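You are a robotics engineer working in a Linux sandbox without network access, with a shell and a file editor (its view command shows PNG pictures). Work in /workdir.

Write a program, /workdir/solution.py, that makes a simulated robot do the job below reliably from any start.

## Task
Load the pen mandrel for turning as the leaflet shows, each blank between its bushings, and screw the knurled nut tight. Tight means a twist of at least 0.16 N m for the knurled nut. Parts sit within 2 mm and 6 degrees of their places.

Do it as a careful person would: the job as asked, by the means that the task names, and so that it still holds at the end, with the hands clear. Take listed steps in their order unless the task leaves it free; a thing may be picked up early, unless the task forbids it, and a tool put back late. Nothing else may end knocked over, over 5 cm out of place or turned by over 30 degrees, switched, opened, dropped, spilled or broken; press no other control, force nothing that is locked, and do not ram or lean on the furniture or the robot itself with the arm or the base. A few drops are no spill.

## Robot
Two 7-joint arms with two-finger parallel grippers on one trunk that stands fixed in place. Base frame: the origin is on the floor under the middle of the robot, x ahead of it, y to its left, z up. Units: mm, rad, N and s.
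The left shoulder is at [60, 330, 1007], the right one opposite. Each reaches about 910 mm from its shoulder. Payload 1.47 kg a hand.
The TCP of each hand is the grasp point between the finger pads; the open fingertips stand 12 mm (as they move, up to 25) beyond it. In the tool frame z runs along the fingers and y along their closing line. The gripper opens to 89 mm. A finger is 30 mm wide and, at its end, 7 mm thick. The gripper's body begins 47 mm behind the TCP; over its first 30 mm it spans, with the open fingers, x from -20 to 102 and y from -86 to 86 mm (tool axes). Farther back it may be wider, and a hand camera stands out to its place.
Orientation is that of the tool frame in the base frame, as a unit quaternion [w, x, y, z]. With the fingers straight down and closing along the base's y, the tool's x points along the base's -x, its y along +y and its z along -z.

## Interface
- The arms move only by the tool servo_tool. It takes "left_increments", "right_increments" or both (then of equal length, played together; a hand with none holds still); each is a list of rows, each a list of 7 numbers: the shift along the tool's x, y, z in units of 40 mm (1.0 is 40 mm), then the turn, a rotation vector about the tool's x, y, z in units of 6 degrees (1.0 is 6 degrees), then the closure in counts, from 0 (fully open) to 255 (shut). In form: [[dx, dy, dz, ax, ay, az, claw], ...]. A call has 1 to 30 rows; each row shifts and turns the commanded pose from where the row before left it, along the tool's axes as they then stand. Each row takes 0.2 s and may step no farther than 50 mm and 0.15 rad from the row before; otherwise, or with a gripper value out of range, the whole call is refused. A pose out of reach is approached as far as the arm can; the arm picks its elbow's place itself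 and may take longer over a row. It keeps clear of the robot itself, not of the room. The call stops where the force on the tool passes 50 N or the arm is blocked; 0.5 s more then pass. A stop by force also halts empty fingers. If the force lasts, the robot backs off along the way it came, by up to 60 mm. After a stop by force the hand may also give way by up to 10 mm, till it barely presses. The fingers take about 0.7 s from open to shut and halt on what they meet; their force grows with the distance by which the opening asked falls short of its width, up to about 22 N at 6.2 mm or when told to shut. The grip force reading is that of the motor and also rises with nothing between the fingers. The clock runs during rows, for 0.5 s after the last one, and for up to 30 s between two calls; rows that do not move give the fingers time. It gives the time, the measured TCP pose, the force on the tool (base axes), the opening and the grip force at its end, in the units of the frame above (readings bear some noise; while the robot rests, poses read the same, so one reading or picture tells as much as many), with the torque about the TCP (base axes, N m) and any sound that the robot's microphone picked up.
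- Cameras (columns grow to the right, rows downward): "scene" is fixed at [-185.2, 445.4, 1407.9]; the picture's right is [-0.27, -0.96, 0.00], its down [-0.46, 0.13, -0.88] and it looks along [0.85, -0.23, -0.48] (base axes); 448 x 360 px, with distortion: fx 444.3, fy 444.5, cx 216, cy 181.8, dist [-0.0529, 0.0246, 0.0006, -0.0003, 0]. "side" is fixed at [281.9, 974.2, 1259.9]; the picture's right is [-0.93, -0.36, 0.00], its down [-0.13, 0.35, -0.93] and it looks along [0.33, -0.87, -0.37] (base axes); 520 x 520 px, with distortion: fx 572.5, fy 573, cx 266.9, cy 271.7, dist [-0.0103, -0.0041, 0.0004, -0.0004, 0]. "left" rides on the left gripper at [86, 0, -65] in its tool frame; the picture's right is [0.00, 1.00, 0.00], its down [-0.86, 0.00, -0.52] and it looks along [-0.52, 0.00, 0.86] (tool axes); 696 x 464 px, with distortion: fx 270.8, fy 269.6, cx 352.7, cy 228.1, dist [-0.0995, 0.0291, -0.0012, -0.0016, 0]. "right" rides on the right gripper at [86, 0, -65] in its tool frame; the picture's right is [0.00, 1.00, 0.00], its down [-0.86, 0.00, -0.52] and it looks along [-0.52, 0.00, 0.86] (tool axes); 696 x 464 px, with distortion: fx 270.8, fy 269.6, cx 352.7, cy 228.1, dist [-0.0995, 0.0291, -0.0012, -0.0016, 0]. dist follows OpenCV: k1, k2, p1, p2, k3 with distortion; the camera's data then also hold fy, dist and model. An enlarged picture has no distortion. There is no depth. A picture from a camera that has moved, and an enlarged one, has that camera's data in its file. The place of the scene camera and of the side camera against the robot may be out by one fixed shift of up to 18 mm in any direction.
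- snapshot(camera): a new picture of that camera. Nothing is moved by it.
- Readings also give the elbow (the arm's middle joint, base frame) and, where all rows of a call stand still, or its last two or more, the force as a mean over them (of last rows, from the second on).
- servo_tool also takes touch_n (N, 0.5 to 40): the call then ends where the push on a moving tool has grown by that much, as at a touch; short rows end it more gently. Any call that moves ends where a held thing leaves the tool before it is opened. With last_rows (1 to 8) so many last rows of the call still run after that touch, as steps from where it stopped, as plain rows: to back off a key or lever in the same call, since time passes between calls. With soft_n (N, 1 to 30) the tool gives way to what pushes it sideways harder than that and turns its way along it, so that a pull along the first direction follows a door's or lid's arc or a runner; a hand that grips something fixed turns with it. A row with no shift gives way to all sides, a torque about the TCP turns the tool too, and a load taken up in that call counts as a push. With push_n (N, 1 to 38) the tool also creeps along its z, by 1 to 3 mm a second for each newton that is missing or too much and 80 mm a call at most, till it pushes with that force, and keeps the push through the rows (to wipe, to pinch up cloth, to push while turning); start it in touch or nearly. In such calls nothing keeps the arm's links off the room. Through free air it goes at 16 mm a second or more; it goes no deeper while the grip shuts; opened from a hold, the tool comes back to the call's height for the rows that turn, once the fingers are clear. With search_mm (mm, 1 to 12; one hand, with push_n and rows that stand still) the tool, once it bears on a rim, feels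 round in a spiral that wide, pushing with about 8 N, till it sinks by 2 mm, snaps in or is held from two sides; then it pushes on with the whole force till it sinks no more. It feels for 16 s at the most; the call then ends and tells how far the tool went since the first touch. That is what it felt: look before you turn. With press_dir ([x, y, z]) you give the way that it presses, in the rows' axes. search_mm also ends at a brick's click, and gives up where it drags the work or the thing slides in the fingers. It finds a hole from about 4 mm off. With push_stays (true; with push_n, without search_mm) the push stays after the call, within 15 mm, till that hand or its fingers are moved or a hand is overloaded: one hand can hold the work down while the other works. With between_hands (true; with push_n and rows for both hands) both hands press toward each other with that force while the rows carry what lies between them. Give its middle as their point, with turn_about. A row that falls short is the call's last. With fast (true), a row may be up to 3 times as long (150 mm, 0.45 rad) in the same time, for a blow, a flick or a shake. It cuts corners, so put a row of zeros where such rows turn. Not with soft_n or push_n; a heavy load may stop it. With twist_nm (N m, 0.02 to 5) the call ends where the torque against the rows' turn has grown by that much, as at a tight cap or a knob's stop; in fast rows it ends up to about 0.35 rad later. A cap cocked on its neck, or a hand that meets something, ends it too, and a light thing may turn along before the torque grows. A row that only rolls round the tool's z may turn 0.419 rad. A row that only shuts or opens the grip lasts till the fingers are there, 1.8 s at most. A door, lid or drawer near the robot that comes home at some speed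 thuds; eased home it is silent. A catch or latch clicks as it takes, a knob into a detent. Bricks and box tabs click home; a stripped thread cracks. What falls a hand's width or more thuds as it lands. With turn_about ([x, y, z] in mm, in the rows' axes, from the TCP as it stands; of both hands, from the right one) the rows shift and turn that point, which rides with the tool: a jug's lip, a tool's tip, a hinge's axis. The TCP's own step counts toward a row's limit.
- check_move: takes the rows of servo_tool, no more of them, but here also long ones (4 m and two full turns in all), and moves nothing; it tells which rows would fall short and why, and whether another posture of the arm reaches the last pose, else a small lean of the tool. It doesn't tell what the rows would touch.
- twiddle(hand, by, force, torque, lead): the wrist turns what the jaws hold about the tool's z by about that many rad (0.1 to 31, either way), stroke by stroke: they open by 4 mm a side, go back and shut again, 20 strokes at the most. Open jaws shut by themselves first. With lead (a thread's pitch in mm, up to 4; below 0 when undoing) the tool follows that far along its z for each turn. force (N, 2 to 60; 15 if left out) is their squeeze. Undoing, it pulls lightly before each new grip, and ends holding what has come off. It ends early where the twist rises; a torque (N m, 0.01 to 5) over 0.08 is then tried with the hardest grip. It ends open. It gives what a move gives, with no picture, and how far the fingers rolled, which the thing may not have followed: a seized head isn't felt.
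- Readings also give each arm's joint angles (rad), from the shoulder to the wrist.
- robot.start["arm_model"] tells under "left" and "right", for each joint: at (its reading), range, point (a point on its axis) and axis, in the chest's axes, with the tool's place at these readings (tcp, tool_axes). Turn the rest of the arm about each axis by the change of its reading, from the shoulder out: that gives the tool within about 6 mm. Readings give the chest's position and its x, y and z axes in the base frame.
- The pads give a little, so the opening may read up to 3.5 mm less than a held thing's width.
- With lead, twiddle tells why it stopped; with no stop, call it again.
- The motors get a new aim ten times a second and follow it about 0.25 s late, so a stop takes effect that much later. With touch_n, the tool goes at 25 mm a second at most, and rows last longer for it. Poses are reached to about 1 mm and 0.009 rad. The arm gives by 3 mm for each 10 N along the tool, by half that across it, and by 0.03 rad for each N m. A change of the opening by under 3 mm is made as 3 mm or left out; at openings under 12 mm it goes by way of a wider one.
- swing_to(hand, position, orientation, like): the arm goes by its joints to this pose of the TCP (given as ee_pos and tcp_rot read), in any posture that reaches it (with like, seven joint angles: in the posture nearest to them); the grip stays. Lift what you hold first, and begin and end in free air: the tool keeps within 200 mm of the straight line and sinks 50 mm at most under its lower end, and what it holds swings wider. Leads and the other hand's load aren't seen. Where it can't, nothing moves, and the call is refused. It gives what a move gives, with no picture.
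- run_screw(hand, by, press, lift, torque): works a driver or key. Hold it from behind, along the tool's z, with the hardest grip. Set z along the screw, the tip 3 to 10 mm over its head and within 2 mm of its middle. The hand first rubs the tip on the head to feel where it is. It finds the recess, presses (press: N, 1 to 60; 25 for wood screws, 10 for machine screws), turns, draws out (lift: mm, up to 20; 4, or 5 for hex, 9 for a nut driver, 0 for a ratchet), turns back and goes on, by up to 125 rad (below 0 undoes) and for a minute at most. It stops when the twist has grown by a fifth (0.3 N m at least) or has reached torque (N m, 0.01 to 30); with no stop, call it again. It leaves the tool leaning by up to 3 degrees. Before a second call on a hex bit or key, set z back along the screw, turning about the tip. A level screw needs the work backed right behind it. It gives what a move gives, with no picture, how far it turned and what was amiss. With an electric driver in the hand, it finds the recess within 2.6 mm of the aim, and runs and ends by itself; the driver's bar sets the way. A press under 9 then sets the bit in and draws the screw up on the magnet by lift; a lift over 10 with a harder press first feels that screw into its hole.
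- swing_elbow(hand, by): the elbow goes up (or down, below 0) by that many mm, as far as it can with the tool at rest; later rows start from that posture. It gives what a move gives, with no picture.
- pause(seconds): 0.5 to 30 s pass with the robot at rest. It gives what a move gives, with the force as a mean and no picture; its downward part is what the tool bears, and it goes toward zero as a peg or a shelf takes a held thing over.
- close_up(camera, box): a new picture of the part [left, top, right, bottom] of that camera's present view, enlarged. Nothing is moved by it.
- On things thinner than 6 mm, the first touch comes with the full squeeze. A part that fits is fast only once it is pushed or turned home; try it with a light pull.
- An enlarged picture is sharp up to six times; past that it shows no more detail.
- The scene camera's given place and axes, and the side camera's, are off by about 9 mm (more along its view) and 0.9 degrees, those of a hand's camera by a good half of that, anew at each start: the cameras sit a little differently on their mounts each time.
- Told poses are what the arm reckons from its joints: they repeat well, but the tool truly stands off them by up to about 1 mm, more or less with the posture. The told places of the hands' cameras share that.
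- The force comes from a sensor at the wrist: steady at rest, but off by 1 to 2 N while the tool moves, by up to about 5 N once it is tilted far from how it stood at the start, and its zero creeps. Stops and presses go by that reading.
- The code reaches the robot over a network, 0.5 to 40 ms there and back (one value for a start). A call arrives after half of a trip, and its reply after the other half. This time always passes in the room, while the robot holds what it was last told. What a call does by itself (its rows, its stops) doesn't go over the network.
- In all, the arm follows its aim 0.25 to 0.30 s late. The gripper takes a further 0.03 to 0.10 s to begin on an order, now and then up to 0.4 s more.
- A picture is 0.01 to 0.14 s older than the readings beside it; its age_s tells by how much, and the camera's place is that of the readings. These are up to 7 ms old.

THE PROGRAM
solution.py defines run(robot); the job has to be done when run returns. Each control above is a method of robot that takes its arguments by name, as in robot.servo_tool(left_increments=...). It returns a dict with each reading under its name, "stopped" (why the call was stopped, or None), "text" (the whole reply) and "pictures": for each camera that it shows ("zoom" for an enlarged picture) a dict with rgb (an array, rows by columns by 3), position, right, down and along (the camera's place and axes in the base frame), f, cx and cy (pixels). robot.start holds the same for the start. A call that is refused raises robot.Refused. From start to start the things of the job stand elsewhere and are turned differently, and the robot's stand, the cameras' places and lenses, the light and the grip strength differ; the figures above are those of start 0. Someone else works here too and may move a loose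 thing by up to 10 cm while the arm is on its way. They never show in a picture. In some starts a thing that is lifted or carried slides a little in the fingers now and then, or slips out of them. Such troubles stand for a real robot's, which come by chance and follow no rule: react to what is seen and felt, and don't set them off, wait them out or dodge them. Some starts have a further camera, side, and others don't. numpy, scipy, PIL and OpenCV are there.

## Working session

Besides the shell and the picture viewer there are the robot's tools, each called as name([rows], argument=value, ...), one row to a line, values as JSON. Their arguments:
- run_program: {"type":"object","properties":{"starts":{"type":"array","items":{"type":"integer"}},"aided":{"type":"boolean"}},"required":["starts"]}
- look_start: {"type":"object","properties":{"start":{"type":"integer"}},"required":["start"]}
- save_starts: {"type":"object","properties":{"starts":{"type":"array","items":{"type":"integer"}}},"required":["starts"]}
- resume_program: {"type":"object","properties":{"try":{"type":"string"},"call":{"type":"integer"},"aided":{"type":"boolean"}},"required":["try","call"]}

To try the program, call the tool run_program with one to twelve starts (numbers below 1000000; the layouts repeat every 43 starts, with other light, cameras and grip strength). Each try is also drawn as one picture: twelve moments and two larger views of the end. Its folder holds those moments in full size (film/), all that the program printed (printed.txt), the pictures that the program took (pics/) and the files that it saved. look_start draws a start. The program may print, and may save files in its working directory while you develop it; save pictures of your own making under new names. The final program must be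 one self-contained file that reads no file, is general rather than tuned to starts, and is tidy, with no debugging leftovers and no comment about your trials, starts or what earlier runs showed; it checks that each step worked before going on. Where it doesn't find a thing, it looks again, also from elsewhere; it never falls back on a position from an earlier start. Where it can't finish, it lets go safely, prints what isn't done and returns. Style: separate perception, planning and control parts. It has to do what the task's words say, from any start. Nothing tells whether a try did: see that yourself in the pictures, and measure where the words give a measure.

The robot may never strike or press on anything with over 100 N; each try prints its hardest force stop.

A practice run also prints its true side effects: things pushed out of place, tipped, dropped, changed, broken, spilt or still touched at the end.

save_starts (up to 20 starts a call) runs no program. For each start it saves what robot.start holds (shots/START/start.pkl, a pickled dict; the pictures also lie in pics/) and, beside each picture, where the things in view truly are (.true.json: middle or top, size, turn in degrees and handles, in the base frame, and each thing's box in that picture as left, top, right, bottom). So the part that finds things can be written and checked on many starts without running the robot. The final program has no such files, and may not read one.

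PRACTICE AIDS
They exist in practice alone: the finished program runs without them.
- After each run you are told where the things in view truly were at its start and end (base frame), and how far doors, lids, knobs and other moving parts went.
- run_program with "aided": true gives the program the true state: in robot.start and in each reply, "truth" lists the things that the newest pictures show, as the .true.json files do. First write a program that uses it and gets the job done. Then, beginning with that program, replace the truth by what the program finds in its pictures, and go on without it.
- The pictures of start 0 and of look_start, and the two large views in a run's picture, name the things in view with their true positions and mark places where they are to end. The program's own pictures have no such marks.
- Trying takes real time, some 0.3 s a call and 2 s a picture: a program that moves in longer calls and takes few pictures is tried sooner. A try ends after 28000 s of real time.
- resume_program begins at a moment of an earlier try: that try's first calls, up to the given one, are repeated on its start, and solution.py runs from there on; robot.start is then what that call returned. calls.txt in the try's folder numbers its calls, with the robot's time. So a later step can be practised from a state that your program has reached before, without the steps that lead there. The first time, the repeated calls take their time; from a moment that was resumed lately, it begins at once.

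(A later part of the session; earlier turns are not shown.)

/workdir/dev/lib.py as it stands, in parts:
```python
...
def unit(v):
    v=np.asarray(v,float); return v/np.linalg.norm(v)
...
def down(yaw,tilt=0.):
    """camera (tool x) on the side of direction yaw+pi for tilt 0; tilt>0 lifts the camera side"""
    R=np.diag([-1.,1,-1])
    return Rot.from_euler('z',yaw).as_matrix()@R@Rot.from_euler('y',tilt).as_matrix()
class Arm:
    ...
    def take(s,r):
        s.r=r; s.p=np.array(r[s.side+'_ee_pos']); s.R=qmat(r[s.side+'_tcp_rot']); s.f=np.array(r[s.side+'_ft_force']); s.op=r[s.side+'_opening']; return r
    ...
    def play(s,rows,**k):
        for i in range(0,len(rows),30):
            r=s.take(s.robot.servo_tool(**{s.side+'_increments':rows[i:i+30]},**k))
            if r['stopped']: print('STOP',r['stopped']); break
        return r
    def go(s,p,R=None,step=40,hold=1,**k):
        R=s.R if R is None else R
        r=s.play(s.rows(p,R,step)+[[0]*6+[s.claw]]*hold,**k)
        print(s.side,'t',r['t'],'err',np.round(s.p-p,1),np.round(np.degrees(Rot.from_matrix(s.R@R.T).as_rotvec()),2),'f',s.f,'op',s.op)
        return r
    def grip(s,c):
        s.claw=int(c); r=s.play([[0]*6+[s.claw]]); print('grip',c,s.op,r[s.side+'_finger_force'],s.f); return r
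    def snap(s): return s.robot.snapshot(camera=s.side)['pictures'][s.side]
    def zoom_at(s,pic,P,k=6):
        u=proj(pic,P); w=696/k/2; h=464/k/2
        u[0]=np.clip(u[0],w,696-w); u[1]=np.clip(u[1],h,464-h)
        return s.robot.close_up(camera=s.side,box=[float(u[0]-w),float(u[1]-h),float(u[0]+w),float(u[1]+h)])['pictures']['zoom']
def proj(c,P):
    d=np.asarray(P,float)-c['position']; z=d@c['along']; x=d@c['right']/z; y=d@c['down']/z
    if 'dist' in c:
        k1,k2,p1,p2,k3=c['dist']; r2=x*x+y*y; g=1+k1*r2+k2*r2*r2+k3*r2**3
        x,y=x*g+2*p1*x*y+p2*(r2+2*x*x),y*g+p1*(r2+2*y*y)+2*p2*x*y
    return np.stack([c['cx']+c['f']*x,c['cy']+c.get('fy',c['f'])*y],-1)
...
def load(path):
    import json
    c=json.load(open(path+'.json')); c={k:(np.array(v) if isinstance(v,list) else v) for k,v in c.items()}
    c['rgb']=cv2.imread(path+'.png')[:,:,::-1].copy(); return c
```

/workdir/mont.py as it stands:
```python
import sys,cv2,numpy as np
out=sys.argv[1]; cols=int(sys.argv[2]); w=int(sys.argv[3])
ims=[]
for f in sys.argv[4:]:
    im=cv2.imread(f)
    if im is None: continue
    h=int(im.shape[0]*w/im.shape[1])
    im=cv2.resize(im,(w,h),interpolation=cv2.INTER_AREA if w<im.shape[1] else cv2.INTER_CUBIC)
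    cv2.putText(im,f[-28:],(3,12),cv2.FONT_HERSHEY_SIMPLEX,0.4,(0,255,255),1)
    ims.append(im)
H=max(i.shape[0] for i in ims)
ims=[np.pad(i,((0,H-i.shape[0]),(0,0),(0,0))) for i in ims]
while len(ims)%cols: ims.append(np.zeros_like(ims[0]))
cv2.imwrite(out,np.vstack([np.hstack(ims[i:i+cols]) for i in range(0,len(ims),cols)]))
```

View /workdir/v/a.png

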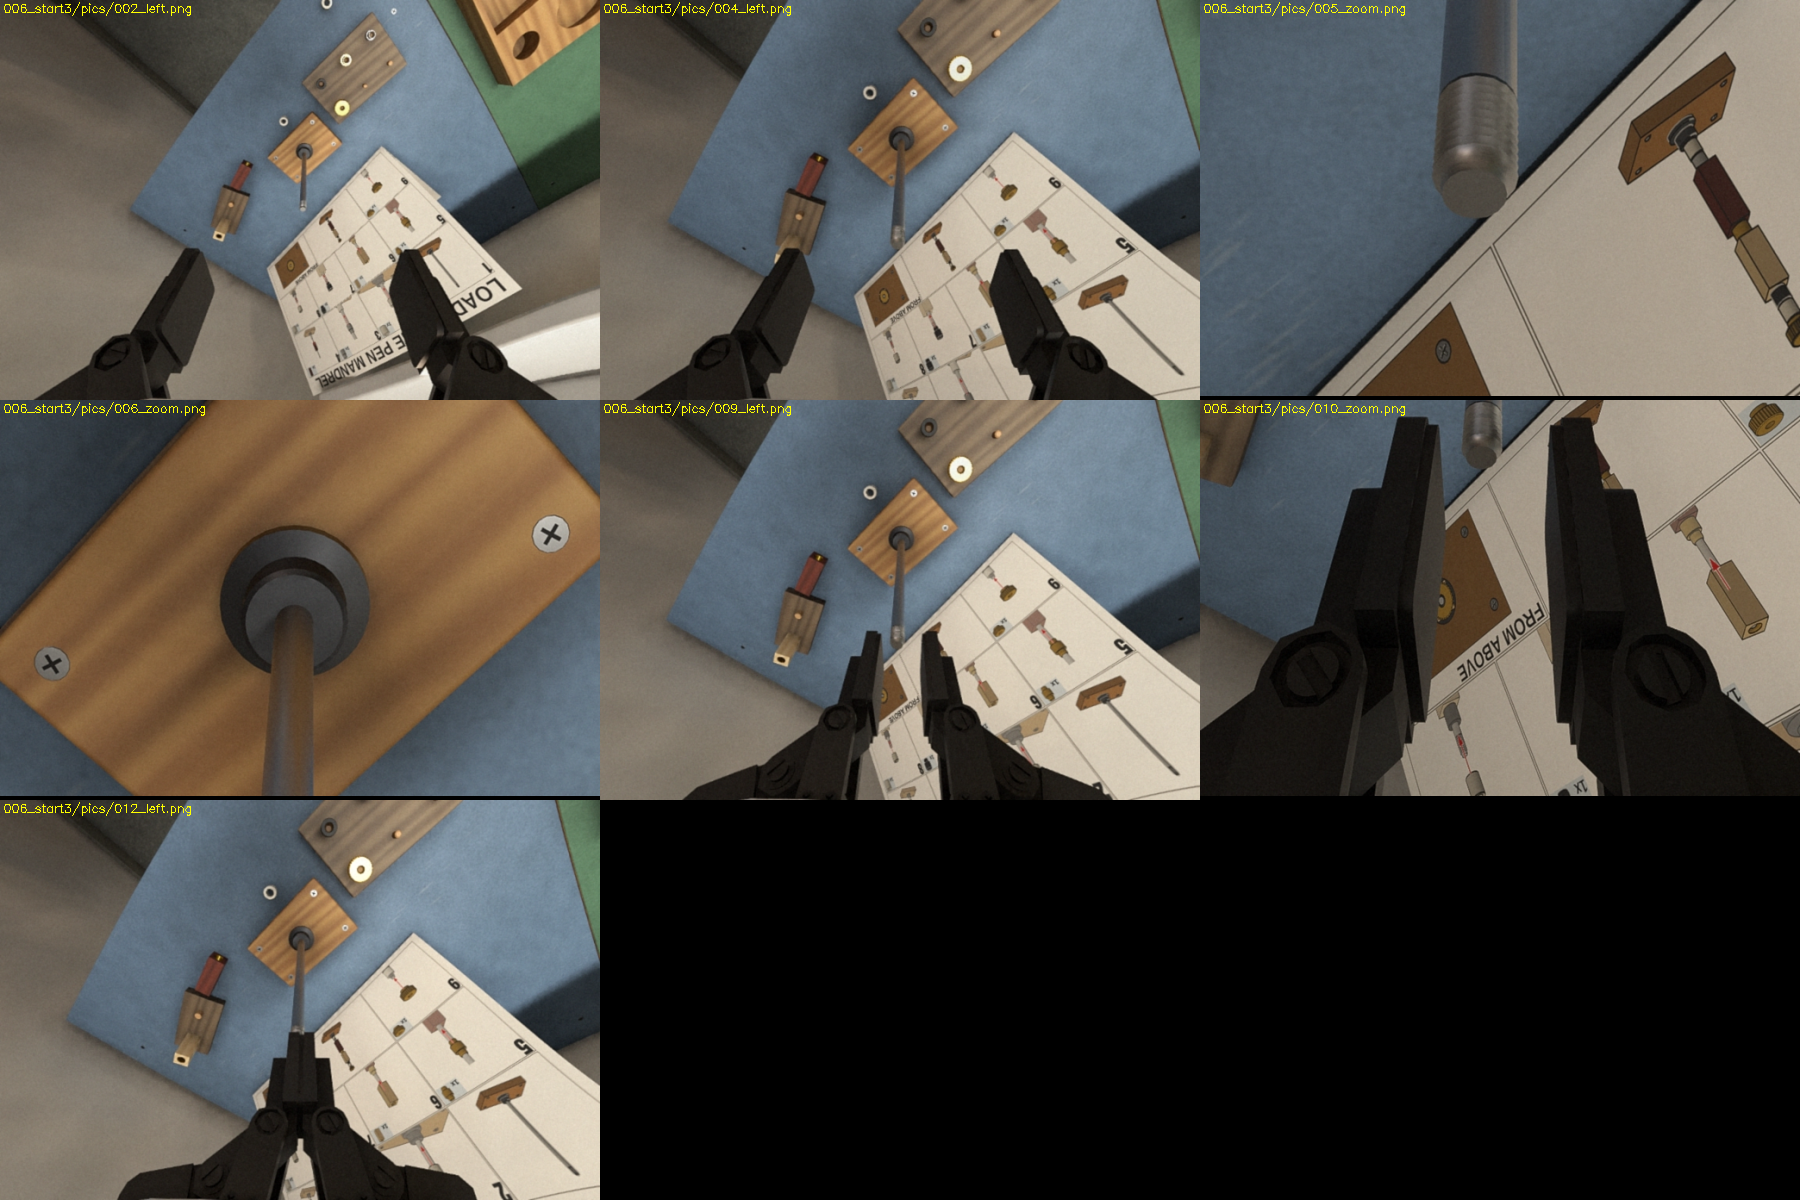

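View /workdir/v/b.png

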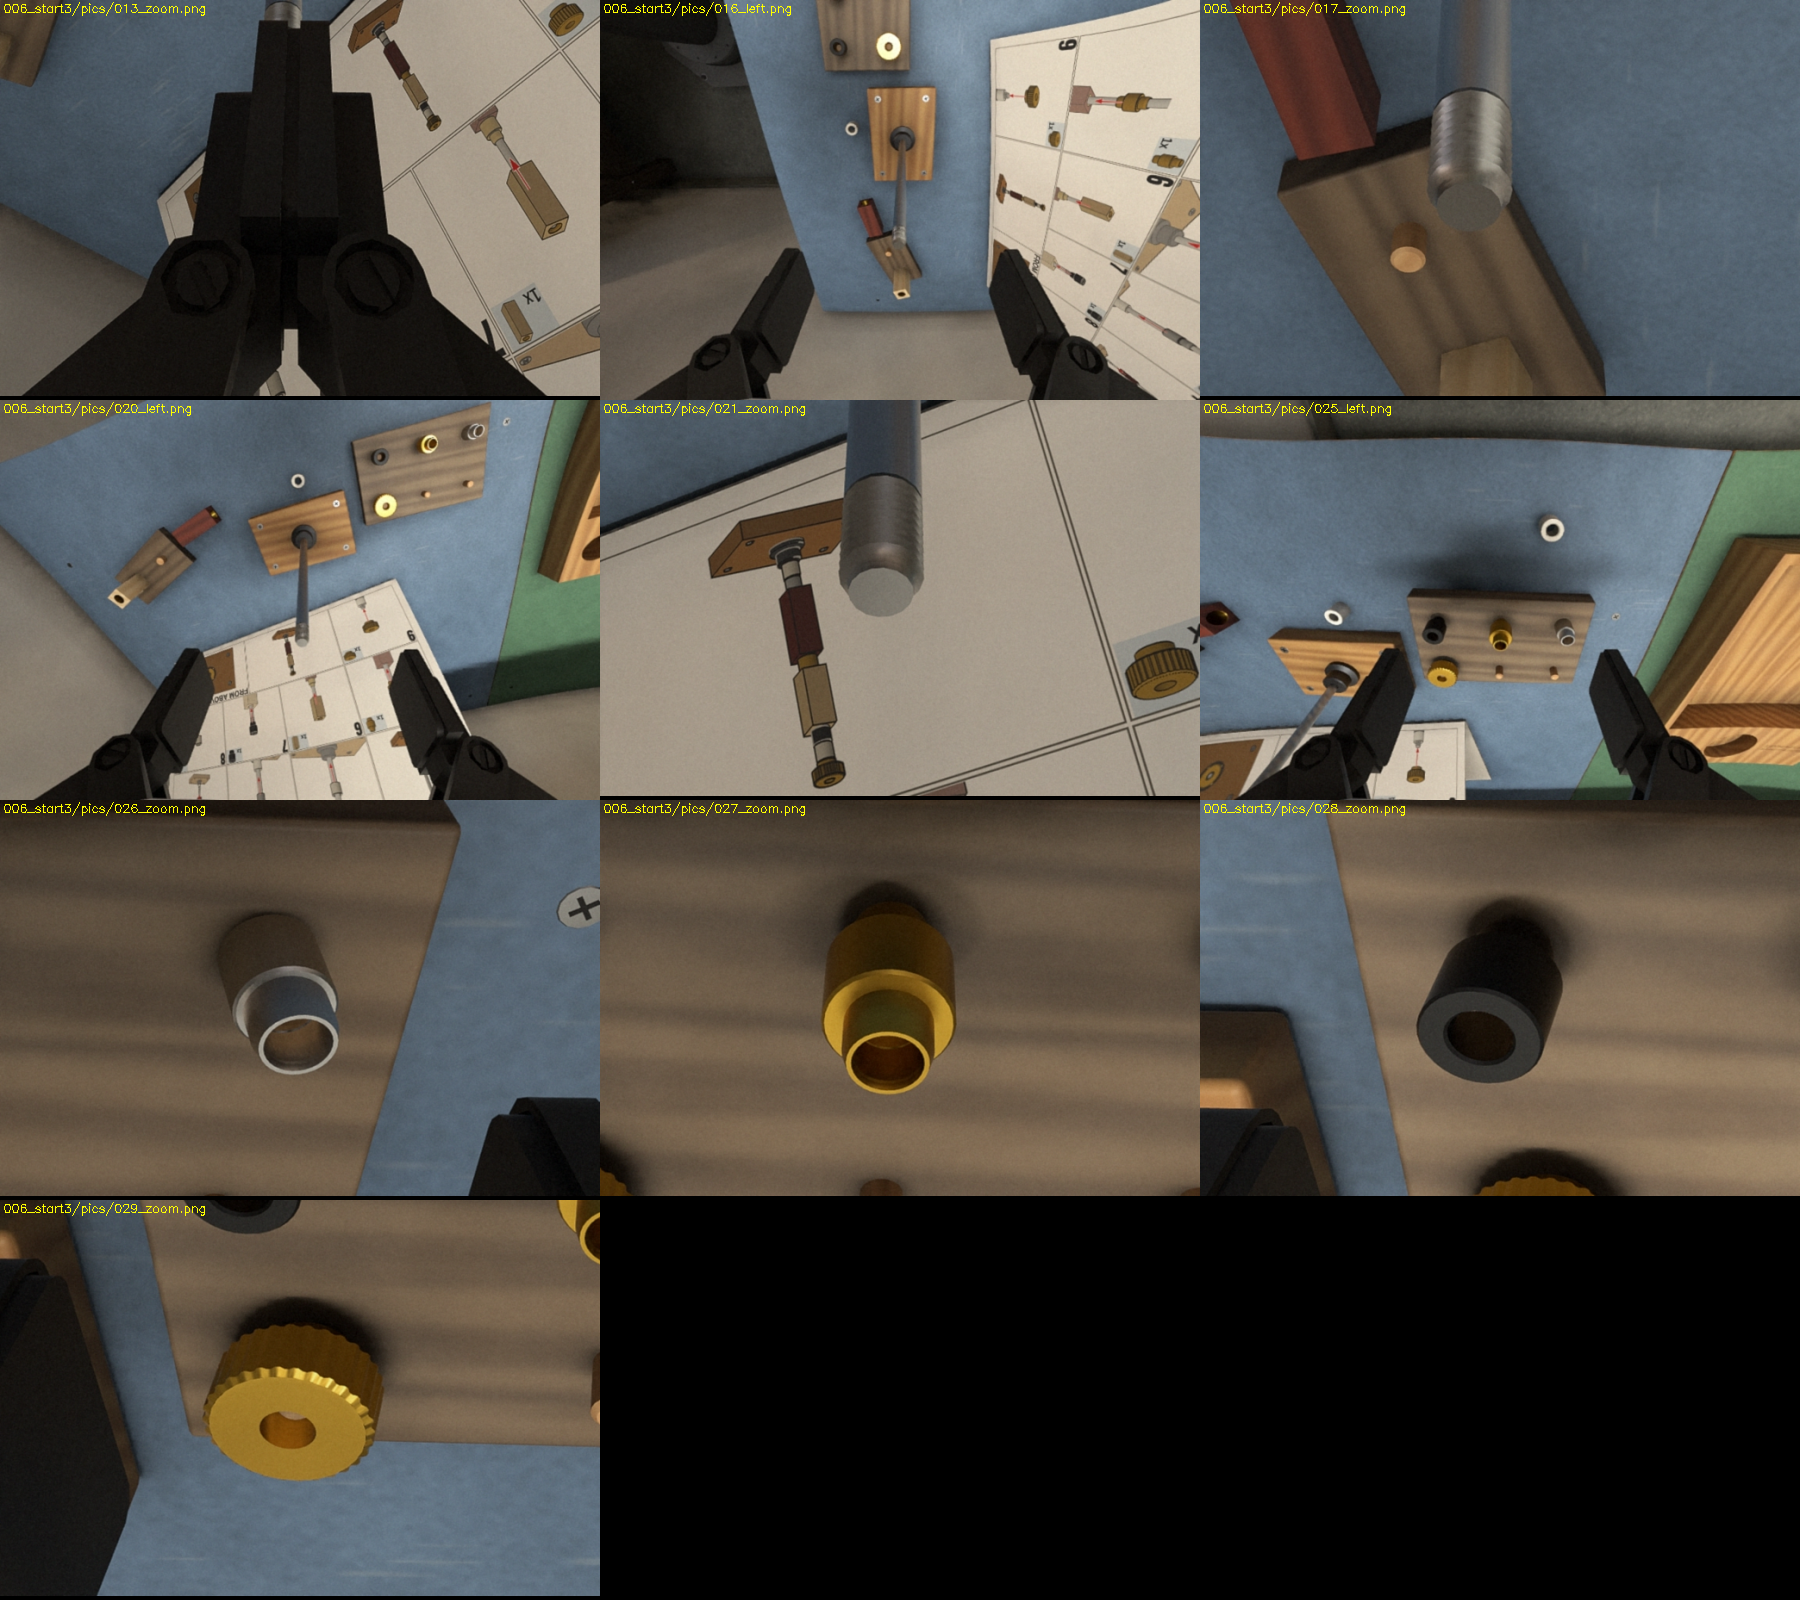

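```bash
cd /workdir; cat > dev/e2.py <<'E'
def run(robot):
    a=Arm(robot,'left'); b=Arm(robot,'right')
    def show(r,s):
        print('   ',[ (k,v) for k,v in r.items() if k not in('text','pictures') and not k.startswith(('right_','left_','chest'))], r[s+'_joint angles'], r[s+'_elbow'])
    M=np.array([664,310,942.])
    show(a.go([500,250,1100],down(0)),'left')
    a.grip(215)
    # right camera looks at the left hand from the side
    z=unit([0,1,-0.0]); 
    Rc=Rot.from_euler('x',np.radians(90)).as_matrix()@down(0)
    Rc=down(-np.pi/2,np.radians(-59))
    print(Rc)
    Rc=down(np.pi/2,np.radians(-59))
    print(Rc)
    b.take(a.r)
    show(b.go([470,-120,1150],down(0)),'right')
    show(b.go([470,-20,1200],Rc),'right')
    pic=b.snap(); b.zoom_at(pic,[490,250,1150],2); b.zoom_at(pic,[500,250,1100],4)
    a.take(b.r)
    show(a.go([500,250,1100],down(-np.pi/2)),'left')
    pic=b.snap(); b.zoom_at(pic,[490,250,1150],2); b.zoom_at(pic,[500,250,1100],4)
    a.grip(0)
    pic=b.snap(); b.zoom_at(pic,[490,250,1150],2)
    a.grip(130)
    pic=b.snap(); b.zoom_at(pic,[490,250,1150],2)
    show(a.go([500,250,1100],down(0)),'left')
    show(a.go([500,250,1100],down(0.5)),'left')
    show(a.go([500,250,1100],down(1.0)),'left')
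    show(a.go([500,250,1100],down(1.5)),'left')
    show(a.go([500,250,1130],down(1.5)),'left')
    show(a.go([500,250,1100],down(0)),'left')
    show(a.go([560,270,1000],down(0,-0.52)),'left')
    show(a.go([560,270,900],down(0,-0.52)),'left')
    show(a.go([560,270,900],down(0.5,-0.52)),'left')
    show(a.go([560,270,900],down(0.8,-0.52)),'left')
E
cat dev/lib.py dev/e2.py > solution.py
```

```text
(no output)
```

run_program(starts=[3])

```text
start 3: the program ran to its end; ended at 30 s after 27 calls; force stops 0; side effects: none; picture: runs/007_start3/film.png
truly, at the start (base frame, mm): spacer middle [610.0, 273.0, 737.0], turned -10.0 degrees; steel bushing middle [476.0, 409.0, 754.0], turned -46.0 degrees; long pen blank middle [717.0, 183.0, 741.0], turned 101.0 degrees; brass bushing middle [511.0, 373.0, 758.0], turned -46.0 degrees; short pen blank middle [835.0, 130.0, 769.0], turned -24.0 degrees; black bushing middle [546.0, 337.0, 754.0], turned -46.0 degrees; spacer middle [435.0, 343.0, 737.0], turned 11.0 degrees; knurled nut middle [583.0, 373.0, 752.0], turned -46.0 degrees
truly, at the end (base frame, mm): spacer middle [610.0, 273.0, 737.0], turned -10.0 degrees; steel bushing middle [476.0, 409.0, 754.0], turned -46.0 degrees; long pen blank middle [717.0, 183.0, 741.0], turned 101.0 degrees; brass bushing middle [511.0, 373.0, 758.0], turned -46.0 degrees; short pen blank middle [835.0, 130.0, 769.0], turned -24.0 degrees; black bushing middle [546.0, 337.0, 754.0], turned -46.0 degrees; spacer middle [435.0, 343.0, 737.0], turned 11.0 degrees; knurled nut middle [583.0, 373.0, 752.0], turned -46.0 degrees; bushing board middle [530.0, 391.0, 743.0], turned -46.0 degrees; blank stand middle [807.0, 142.0, 743.0], turned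 -24.0 degrees; mandrel leaflet middle [883.0, 411.0, 863.0], turned -36.0 degrees; kit tray middle [363.0, 624.0, 748.0], turned -45.0 degrees
e arm can', 'row 3 (row 3: joint 7 at its end (1 is at the shoulder); short by 0.0 mm and 0.122 rad)'), ("left joints allow a turn about the tool's z of", [6.109, 0.0])] [-2.332, -1.606, 0.489, 1.627, 1.548, 2.653, 3.063] [281.0, 134.0, 1043.0]
left t 22.0 err [-0.5 -0.2 -0.3] [ -0.26  -0.24 -44.36] f [-0.1  0.1  0.1] op 44.1
    [('stopped', None), ('t', 22.0), ('left hand out of reach, approached as far as the arm can', 'row 1 (row 1: joint 7 at its end (1 is at the shoulder); short by 0.0 mm and 0.122 rad)'), ("left joints allow a turn about the tool's z of", [6.109, 0.0])] [-2.332, -1.604, 0.49, 1.625, 1.55, 2.653, 3.063] [281.0, 134.0, 1043.0]
left t 22.8 err [ -0.5  -0.2 -30.4] [ -0.26  -0.24 -44.36] f [0.1 0.1 0.2] op 44.1
    [('stopped', None), ('t', 22.8), ('left hand out of reach, approached as far as the arm can', 'row 1 (row 1: joint 7 at its end (1 is at the shoulder); short by 5.0 mm and 0.122 rad)'), ("left joints allow a turn about the tool's z of", [6.109, 0.0])] [-2.332, -1.604, 0.49, 1.625, 1.55, 2.653, 3.063] [281.0, 134.0, 1043.0]
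left t 24.8 err [ 0.9 -0.1  0.5] [0.46 0.23 0.11] f [-0.2 -0.1 -0.1] op 44.1
    [('stopped', None), ('t', 24.8), ("left joints allow a turn about the tool's z of", [5.411, -0.698])] [-2.327, -1.599, 0.496, 1.611, 1.539, 2.642, 2.339] [280.1, 132.8, 1045.1]
left t 26.4 err [-0.7 -0.4 -0.7] [-0.24  0.14 -0.42] f [-0.2  0.5  0.4] op 44.1
    [('stopped', None), ('t', 26.4), ("left joints allow a turn about the tool's z of", [5.411, -0.524])] [-1.934, -1.965, 0.824, 2.274, 1.89, 2.033, 2.45] [197.0, 78.1, 927.0]
left t 27.8 err [0.4 0.9 0.3] [-0.11 -0.33 -0.03] f [-0.4  0.5  0.5] op 44.1
    [('stopped', None), ('t', 27.8), ("left joints allow a turn about the tool's z of", [5.411, -0.698])] [-1.627, -1.915, 1.223, 2.4, 1.941, 1.676, 2.428] [125.0, 50.9, 925.2]
left t 29.4 err [ 0.4 -0.4 -0.5] [0.23 0.2  0.05] f [-0.5  0.1  0.4] op 44.1
    [('stopped', None), ('t', 29.4), ("left joints allow a turn about the tool's z of", [5.934, 0.0])] [-1.513, -1.738, 1.312, 2.286, 1.597, 1.36, 3.004] [93.8, 36.2, 970.9]
left t 30.1 err [ 0.6 -0.5 -0.1] [  0.09   0.24 -14.46] f [-0.6  0.   0.4] op 44.1
    [('stopped', None), ('t', 30.1), ('left hand out of reach, approached as far as the arm can', 'row 1 (row 1: joint 7 at its end (1 is at the shoulder); short by 0.0 mm and 0.052 rad)'), ("left joints allow a turn about the tool's z of", [6.109, 0.0])] [-1.511, -1.726, 1.318, 2.272, 1.566, 1.347, 3.058] [94.1, 36.1, 974.9]
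```

```bash
cd /workdir; head -c 3500 runs/007_start3/printed.txt; python3 mont.py v/a.png 3 600 runs/007_start3/pics/0*[1-9]_*.png runs/007_start3/pics/0[1-9]0_*.png
```

```text
left t 1.8 err [-0.5 -0.4 -0.5] [0.11 0.11 0.  ] f [0.  0.5 0. ] op 88.8
    [('stopped', None), ('t', 1.8), ("left joints allow a turn about the tool's z of", [6.283, -0.524])] [-1.429, -0.571, 1.206, 1.742, 0.529, 1.618, 2.885] [88.1, 182.2, 1264.1]
grip 215 13.7 0.0 [ 0.   0.  -0.1]
[[-1.14361426e-16  1.00000000e+00  1.90329375e-16]
 [ 5.15038075e-01  2.22044605e-16 -8.57167301e-01]
 [-8.57167301e-01  0.00000000e+00 -5.15038075e-01]]
[[-1.14361426e-16 -1.00000000e+00  1.90329375e-16]
 [-5.15038075e-01  2.22044605e-16  8.57167301e-01]
 [-8.57167301e-01  0.00000000e+00 -5.15038075e-01]]
right t 5.0 err [ 0.2 -0.1  0.1] [0. 0. 0.] f [ 0.   0.3 -0.1] op 88.8
    [('stopped', None), ('t', 5.0), ("right joints allow a turn about the tool's z of", [5.585, -0.349])] [0.564, -0.019, -0.091, 1.536, -0.002, 1.625, -2.667] [101.9, -309.1, 1300.9]
right t 9.0 err [  0.2 -11.   -5.5] [-5.02  5.23 -9.07] f [-2.2  2.   0.8] op 88.8
    [('stopped', None), ('t', 9.0), ('right hand out of reach, approached as far as the arm can', 'row 12 (row 12: joint 7 at its end (1 is at the shoulder); short by 4.0 mm and 0.07 rad)'), ("right joints allow a turn about the tool's z of", [6.109, 0.0])] [2.868, -1.887, -0.405, 1.908, -1.538, 1.82, -3.056] [348.0, -389.9, 962.0]
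left t 12.3 err [-0.1  0.3 -0.4] [-0.16 -0.   -0.  ] f [-0.1  0.1  0.1] op 13.7
    [('stopped', None), ('t', 12.3), ("left joints allow a turn about the tool's z of", [4.712, -2.094])] [-1.105, -0.272, 1.112, 1.766, 0.246, 1.501, 1.545] [76.8, 259.1, 1296.0]
grip 0 88.8 0.0 [-0.1 -0.1  0. ]
grip 130 44.1 0.0 [-0.2  0.   0.1]
left t 18.4 err [ 0.  -0.1 -0.5] [ 0.11 -0.11 -0.11] f [0. 0. 0.] op 44.1
    [('stopped', None), ('t', 18.4), ("left joints allow a turn about the tool's z of", [6.283, -0.524])] [-1.415, -0.553, 1.208, 1.744, 0.513, 1.607, 2.896] [87.1, 186.0, 1266.0]
left t 20.0 err [-0.3  0.1 -0.1] [0.14 0.39 0.06] f [-0.2  0.1  0.1] op 44.1
    [('stopped', None), ('t', 20.0), ("left joints allow a turn about the tool's z of", [6.283, -0.175])] [-1.775, -1.075, 1.033, 1.676, 0.963, 1.983, 3.063] [154.1, 98.8, 1169.9]
left t 21.2 err [-0.4  0.1 -0.4] [ -0.15  -0.21 -15.61] f [-0.1  0.   0.5] op 44.1
    [('stopped', None), ('t', 21.2), ('left hand out of reach, approached as far as the arm can', 'row 3 (row 3: joint 7 at its end (1 is at the shoulder); short by 0.0 mm and 0.122 rad)'), ("left joints allow a turn about the tool's z of", [6.109, 0.0])] [-2.332, -1.606, 0.489, 1.627, 1.548, 2.653, 3.063] [281.0, 134.0, 1043.0]
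left t 22.0 err [-0.5 -0.2 -0.3] [ -0.26  -0.24 -44.36] f [-0.1  0.1  0.1] op 44.1
    [('stopped', None), ('t', 22.0), ('left hand out of reach, approached as far as the arm can', 'row 1 (row 1: joint 7 at its end (1 is at the shoulder); short by 0.0 mm and 0.122 rad)'), ("left joints allow a turn about the tool's z of", [6.109, 0.0])] [-2.332, -1.604, 0.49, 1.625, 1.55, 2.653, 3.063] [281.0, 134.0, 1043.0]
left t 22.8 err [ -0.5  -0.2 -30.4] [ -0.26  -0.24 -44.36] f [0.1 0.1 0.2] op 44.1
    [('stopped', None), ('t', 22.8), ('left hand out of reach, approached as far as the arm can', 'row 1 (row 1: joint 7 at its end (1 is at the shoulder); short by 5.0 mm and 0.122 rad)'), ("left joints allow a turn about the tool's z of", [6.109, 0.0])] [-2.332, -1.604, 0.49, 1.625, 1.55, 2.653, 3.063] [281.0, 134.0, 1043.0]
left t 24.8 err [ 0.9 -0.1  0.5] [0.46 0.23 0.11] f [-0.2 -0.1 -0.1] op 44.1
    [('stopped', None), ('t', 24.8), ("left joints allow a turn about the tool'
```

View /workdir/v/a.png

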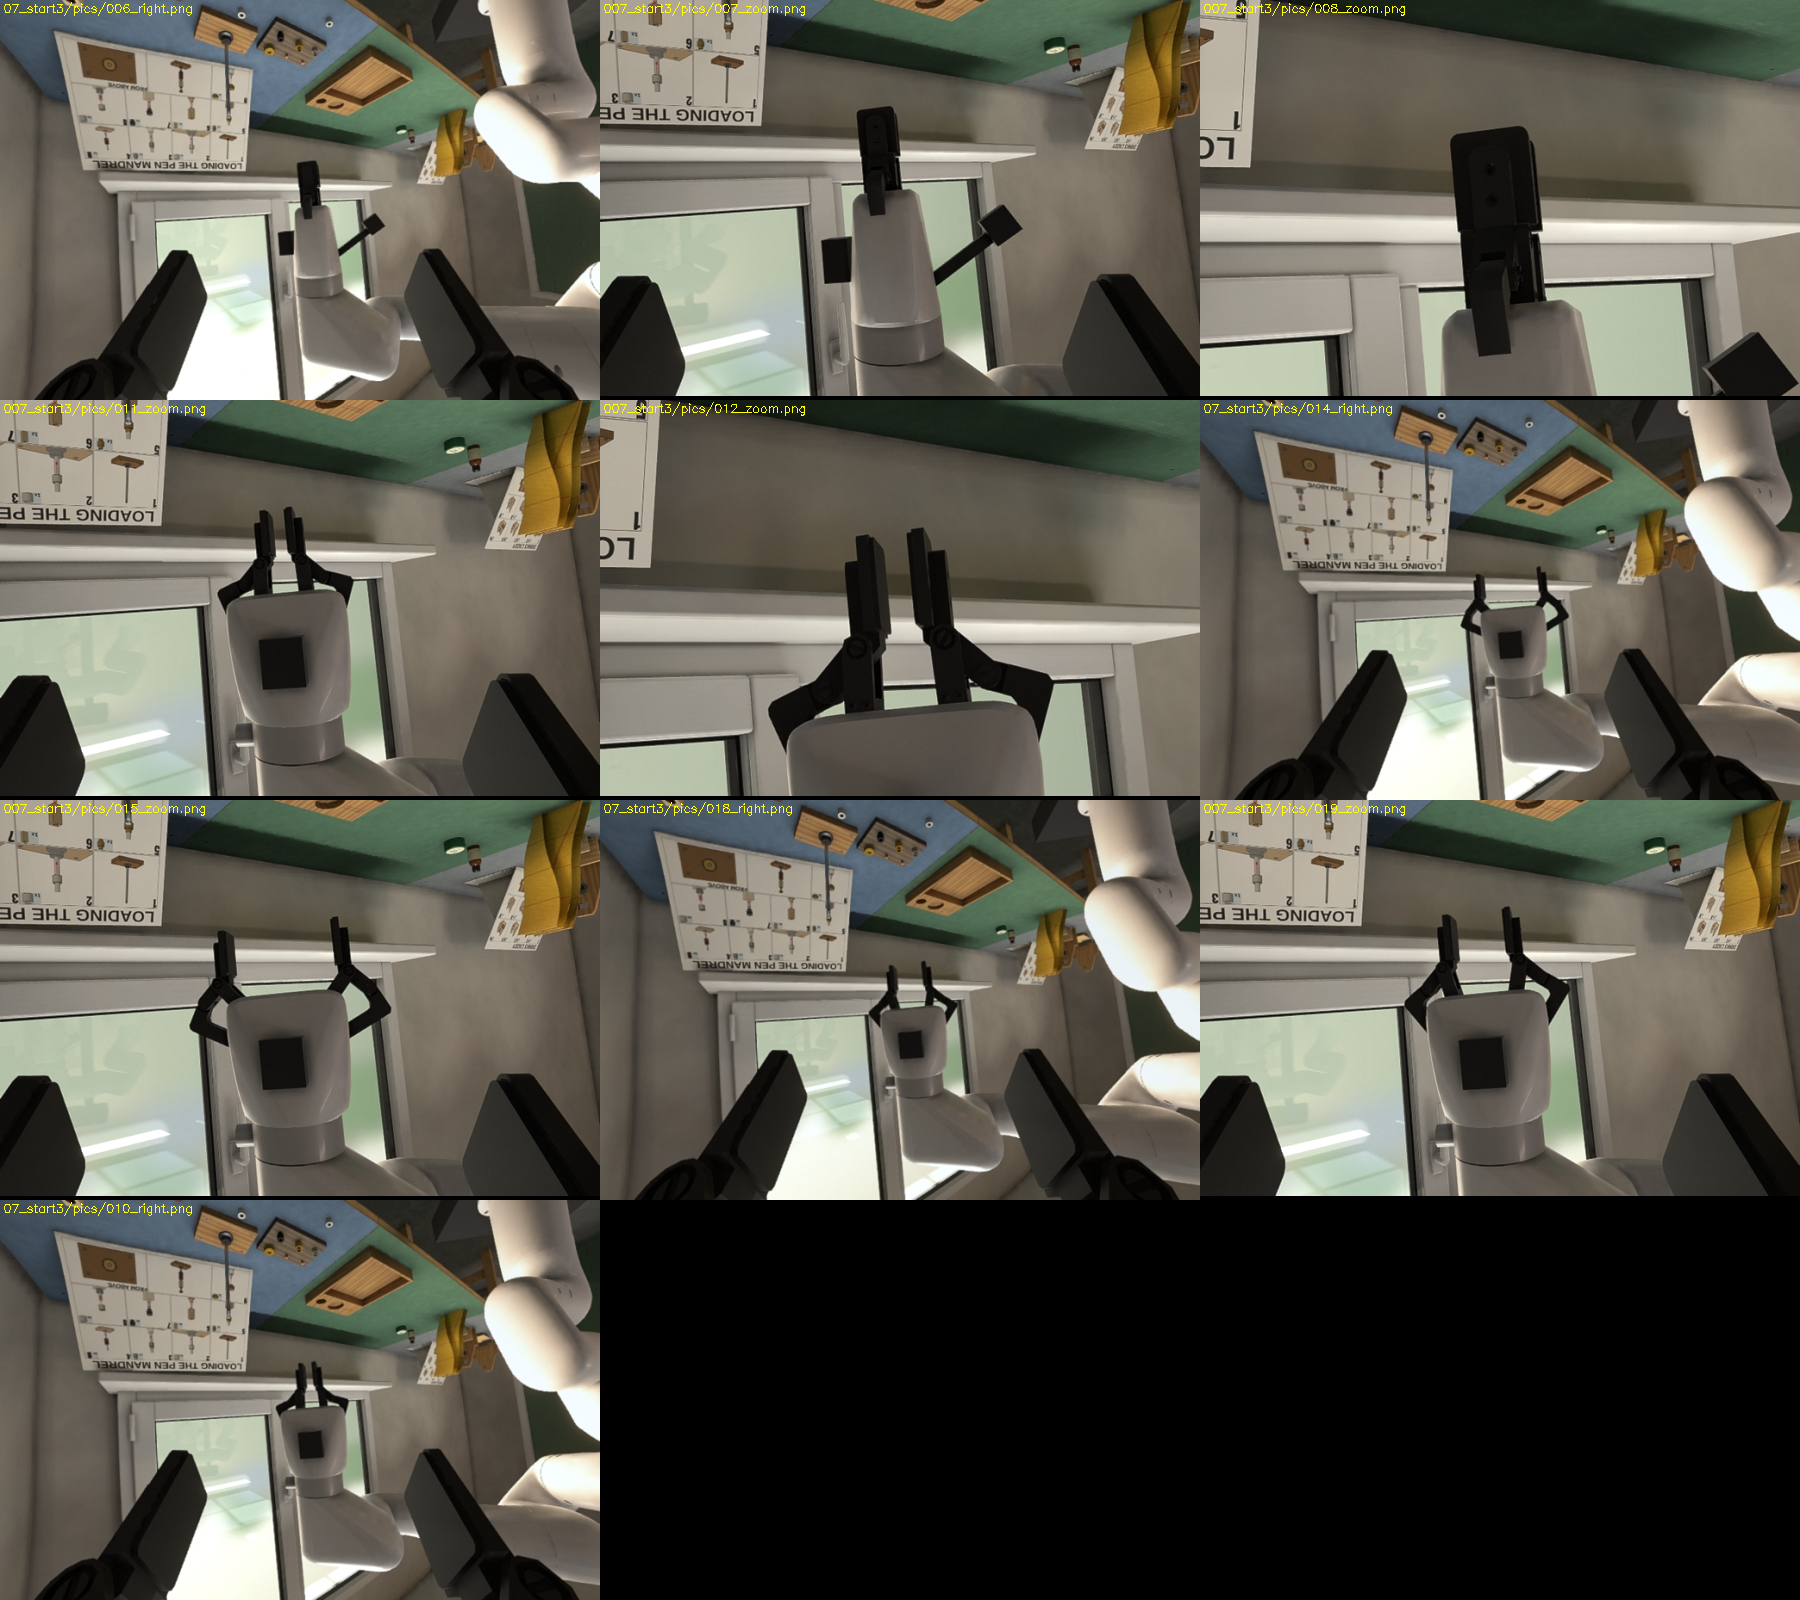

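```bash
cd /workdir; python3 - <<'E'
import sys; sys.path.insert(0,'dev')
from lib import *
def rect(c,p,R,ax,off,name):
    # rectify on tool plane
    s=4; xs=np.arange(-130,130,1/s); zs=np.arange(-300,40,1/s)
    X,Z=np.meshgrid(xs,zs)
    P=p+X[...,None]*R[:,ax]+Z[...,None]*R[:,2]+off
    uv=proj(c,P).astype(np.float32)
    im=cv2.remap(c['rgb'],uv[...,0],uv[...,1],cv2.INTER_CUBIC)[:,:,::-1].copy()
    im=(255*(im/255)**0.6).astype(np.uint8)
    for x in range(-120,130,20):
        cv2.line(im,((x+130)*s,0),((x+130)*s,im.shape[0]),(0,255,0),1); cv2.putText(im,str(x),((x+130)*s,12),0,0.4,(0,0,255))
    for z in range(-280,40,20):
        cv2.line(im,(0,(z+300)*s),(im.shape[1],(z+300)*s),(0,255,0),1); cv2.putText(im,str(z),(0,(z+300)*s),0,0.4,(0,0,255))
    return im
p=np.array([499.5,249.6,1099.5])
a=rect(load('runs/007_start3/pics/007_zoom'),p,down(0),0,0,'a')
b=rect(load('runs/007_start3/pics/011_zoom'),p,down(-np.pi/2),1,0,'a')
cv2.imwrite('v/a.png',cv2.resize(np.hstack([a,b]),None,fx=0.75,fy=0.75,interpolation=cv2.INTER_AREA))
E
```

```text
(no output)
```

View /workdir/v/a.png

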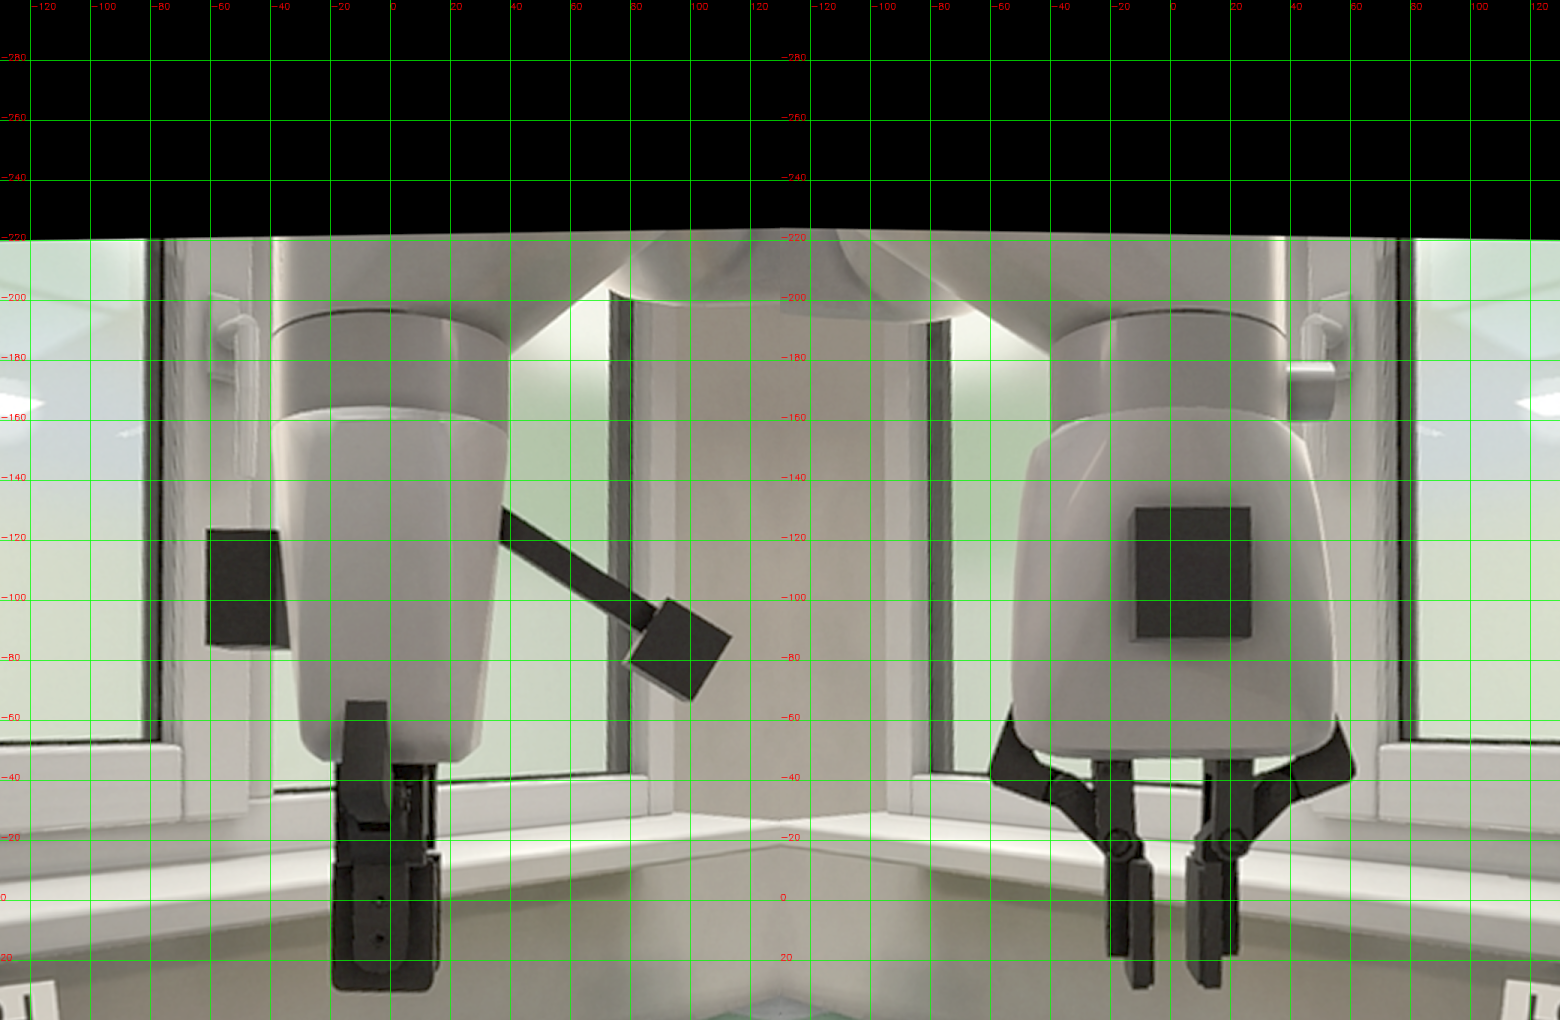

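```bash
cd /workdir; cat >> dev/lib.py <<'E'
def campic(arm):
    R=arm.R; a=np.array([-0.5149,0,0.8572]); 
    return dict(position=arm.p+R@[86,0,-65],right=R@[0,1,0],down=R@[-a[2],0,a[0]],along=R@a,f=arm.robot.start['pictures'][arm.side]['f'],fy=arm.robot.start['pictures'][arm.side]['fy'],
      cx=arm.robot.start['pictures'][arm.side]['cx'],cy=arm.robot.start['pictures'][arm.side]['cy'],dist=arm.robot.start['pictures'][arm.side]['dist'])
def zoom(arm,P,k=6): return arm.zoom_at(campic(arm),P,k)
E
cat > dev/e3.py <<'E'
def run(robot):
    a=Arm(robot,'left')
    M=np.array([664,310,942.]); B=np.array([664,310,748.])
    data=[]
    for yaw,tilt,off in [(0,0,(0,0,40)),(0,-0.66,(0,0,40)),(-0.8,-0.66,(0,0,40)),(-0.8,0,(0,0,80)),(-1.6,0,(0,0,40)),(-1.6,0,(-40,0,140)),(-2.4,0.5,(0,0,40)),(-3.1,0.5,(0,0,40)),(-3.1,1.0,(-20,0,40)),(-2.5,1.0,(-20,0,40)),(-2.5,0.5,(-40,-40,100))]:
        a.go(M+off,down(yaw,tilt),hold=2); print(a.r['left_joint angles'])
        data.append((a.r,[zoom(a,M,6),zoom(a,B,3)]))
    pickle.dump(data,open('cal3.pkl','wb'))
    # small steps
    for d in (0.2,0.2,0.2,0.5,0.5,-0.5,-0.5,-0.2,-0.2,-0.2):
        p=a.p.copy(); a.play([[0,d/40,0,0,0,0,0],[0]*7]); print(d,np.round(a.R.T@(a.p-p),2))
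    for d in (0,0,0):
        p=a.p.copy(); a.play([[0,d/40,0,0,0,0,0],[0]*7]); print(d,np.round(a.R.T@(a.p-p),2))
    a.go([500,330,1000],down(-1.0,0))
    a.go([500,330,1000],down(0,0))
    a.go([470,340,830],down(0,-0.66))
    for Q in [[476,409,754],[511,373,758],[546,337,754],[583,373,752],[610,273,737]]:
        a.go(np.array(Q)+[-25,0,45],down(0,-0.66)); zoom(a,Q,6)
E
cat dev/lib.py dev/e3.py > solution.py
```

```text
(no output)
```

run_program(starts=[3])

```text
start 3: the program ran to its end; ended at 51 s after 59 calls; force stops 0; side effects: none; picture: runs/008_start3/film.png
truly, at the start (base frame, mm): spacer middle [610.0, 273.0, 737.0], turned -10.0 degrees; steel bushing middle [476.0, 409.0, 754.0], turned -46.0 degrees; long pen blank middle [717.0, 183.0, 741.0], turned 101.0 degrees; brass bushing middle [511.0, 373.0, 758.0], turned -46.0 degrees; short pen blank middle [835.0, 130.0, 769.0], turned -24.0 degrees; black bushing middle [546.0, 337.0, 754.0], turned -46.0 degrees; spacer middle [435.0, 343.0, 737.0], turned 11.0 degrees; knurled nut middle [583.0, 373.0, 752.0], turned -46.0 degrees
truly, at the end (base frame, mm): spacer middle [610.0, 273.0, 737.0], turned -10.0 degrees; steel bushing middle [476.0, 409.0, 754.0], turned -46.0 degrees; long pen blank middle [717.0, 183.0, 741.0], turned 101.0 degrees; brass bushing middle [511.0, 373.0, 758.0], turned -46.0 degrees; short pen blank middle [835.0, 130.0, 769.0], turned -24.0 degrees; black bushing middle [546.0, 337.0, 754.0], turned -46.0 degrees; spacer middle [435.0, 343.0, 737.0], turned 11.0 degrees; knurled nut middle [583.0, 373.0, 752.0], turned -46.0 degrees; bushing board middle [530.0, 391.0, 743.0], turned -46.0 degrees; blank stand middle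 [807.0, 142.0, 743.0], turned -24.0 degrees; mandrel leaflet middle [883.0, 411.0, 863.0], turned -36.0 degrees; kit tray middle [363.0, 624.0, 748.0], turned -45.0 degrees
left t 3.0 err [-0.4 -0.1 -0.9] [ 0.11  0.   -0.11] f [-0.2  0.1  0. ] op 88.8
[-2.381, -0.74, 2.014, 1.349, 0.658, 1.45, 2.808]
left t 5.1 err [0.2 0.3 0.4] [ 0.04  0.11 -0.11] f [-0.3  0.2  0.4] op 88.8
[-1.829, -0.405, 1.829, 2.101, 0.909, 0.377, 2.529]
left t 7.4 err [ 0.1  0.  -0.4] [-0.24 -0.21  0.13] f [0.  0.3 0.1] op 88.8
[-2.367, -0.335, 2.15, 1.901, 1.096, 0.927, 1.564]
left t 9.5 err [ 0.3 -0.7 -0.2] [0.09 0.21 0.3 ] f [-0.1  0.1 -0.1] op 88.8
[-2.463, -0.684, 2.1, 1.227, 0.574, 1.536, 2.073]
left t 11.8 err [-0.1  0.5  0.8] [ 0.16 -0.   -0.27] f [0.1 0.1 0.2] op 88.8
[-2.501, -0.62, 2.258, 1.358, 0.473, 1.382, 1.3]
left t 13.5 err [-0.3  0.4 -0.4] [-0.08 -0.08 -0.27] f [0.  0.  0.1] op 88.8
[-2.429, -0.461, 2.187, 1.292, 0.374, 1.571, 1.349]
left t 16.0 err [0.2 0.4 0.6] [0.14 0.21 0.32] f [-0.6  0.2  0.3] op 88.8
[-2.108, -0.386, 2.135, 1.855, -0.077, 0.738, 0.911]
left t 18.3 err [-0.2 -0.1  0.2] [-0.21  0.04  0.28] f [-0.3  0.5  0.3] op 88.8
[-2.372, -0.187, 2.389, 2.025, 0.171, 0.485, -0.026]
left t 20.2 err [ 0.3 -0.5 -0.8] [ 0.19 -0.34 -0.33] f [-0.5  0.3  0.4] op 88.8
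[-2.143, -0.18, 2.152, 2.454, -0.087, -0.417, 0.234]
left t 22.3 err [0.  0.  0.2] [-0.13 -0.04 -0.04] f [-0.8  0.2  0.3] op 88.8
[-1.564, -0.969, 1.655, 2.246, 0.642, 0.173, 0.525]
left t 24.2 err [0.  0.  0.2] [0.02 0.23 0.07] f [-0.3  0.4  0.3] op 88.8
[-1.578, -0.691, 1.496, 1.887, 0.482, 0.922, 0.468]
0.2 [0.02 0.06 0.13]
0.2 [0. 0. 0.]
0.2 [0. 0. 0.]
0.5 [-0.06  1.16 -0.15]
0.5 [ 0.05 -0.08  0.03]
-0.5 [-0.05  0.08 -0.03]
-0.5 [ 0.05 -0.08  0.03]
-0.2 [-0.06 -0.72  0.2 ]
-0.2 [0. 0. 0.]
-0.2 [0. 0. 0.]
0 [0. 0. 0.]
0 [0. 0. 0.]
0 [0. 0. 0.]
left t 40.4 err [-0.4  0.4  0.8] [-0.05 -0.1   0.07] f [0. 0. 0.] op 88.8
left t 42.8 err [ 0.  -0.4 -0.8] [0.23 0.   0.11] f [0.  0.3 0.1] op 88.8
left t 44.6 err [0.5 0.  0.4] [-0.25  0.   -0.33] f [-0.4  0.4  0.2] op 88.8
left t 45.8 err [-0.7 -0.3 -0.7] [-0.04  0.11  0.11] f [-0.1  0.2  0.2] op 88.8
left t 47.0 err [-0.2 -0.4  0.1] [0.03 0.11 0.25] f [-0.5  0.3  0.5] op 88.8
left t 48.2 err [0.1 0.  0.1] [-0.03  0.11 -0.25] f [-0.4  0.5  0.3] op 88.8
left t 49.5 err [0.  0.6 0.5] [ 0.29 -0.25 -0.14] f [-0.6  0.2  0.5] op 88.8
left t 50.9 err [ 0.2 -0.4 -0.1] [-0.25 -0.11  0.03] f [-0.2  0.3  0.3] op 88.8
```

```bash
cd /workdir; ls runs/008_start3; F=($(ls runs/008_start3/pics/*zoom.png)); python3 mont.py v/a.png 6 300 ${F[@]:0:22};  python3 mont.py v/b.png 3 600 ${F[@]:22:5}
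```

```text
cal3.pkl
calls.txt
film
film.png
pics
printed.txt
solution.py
```

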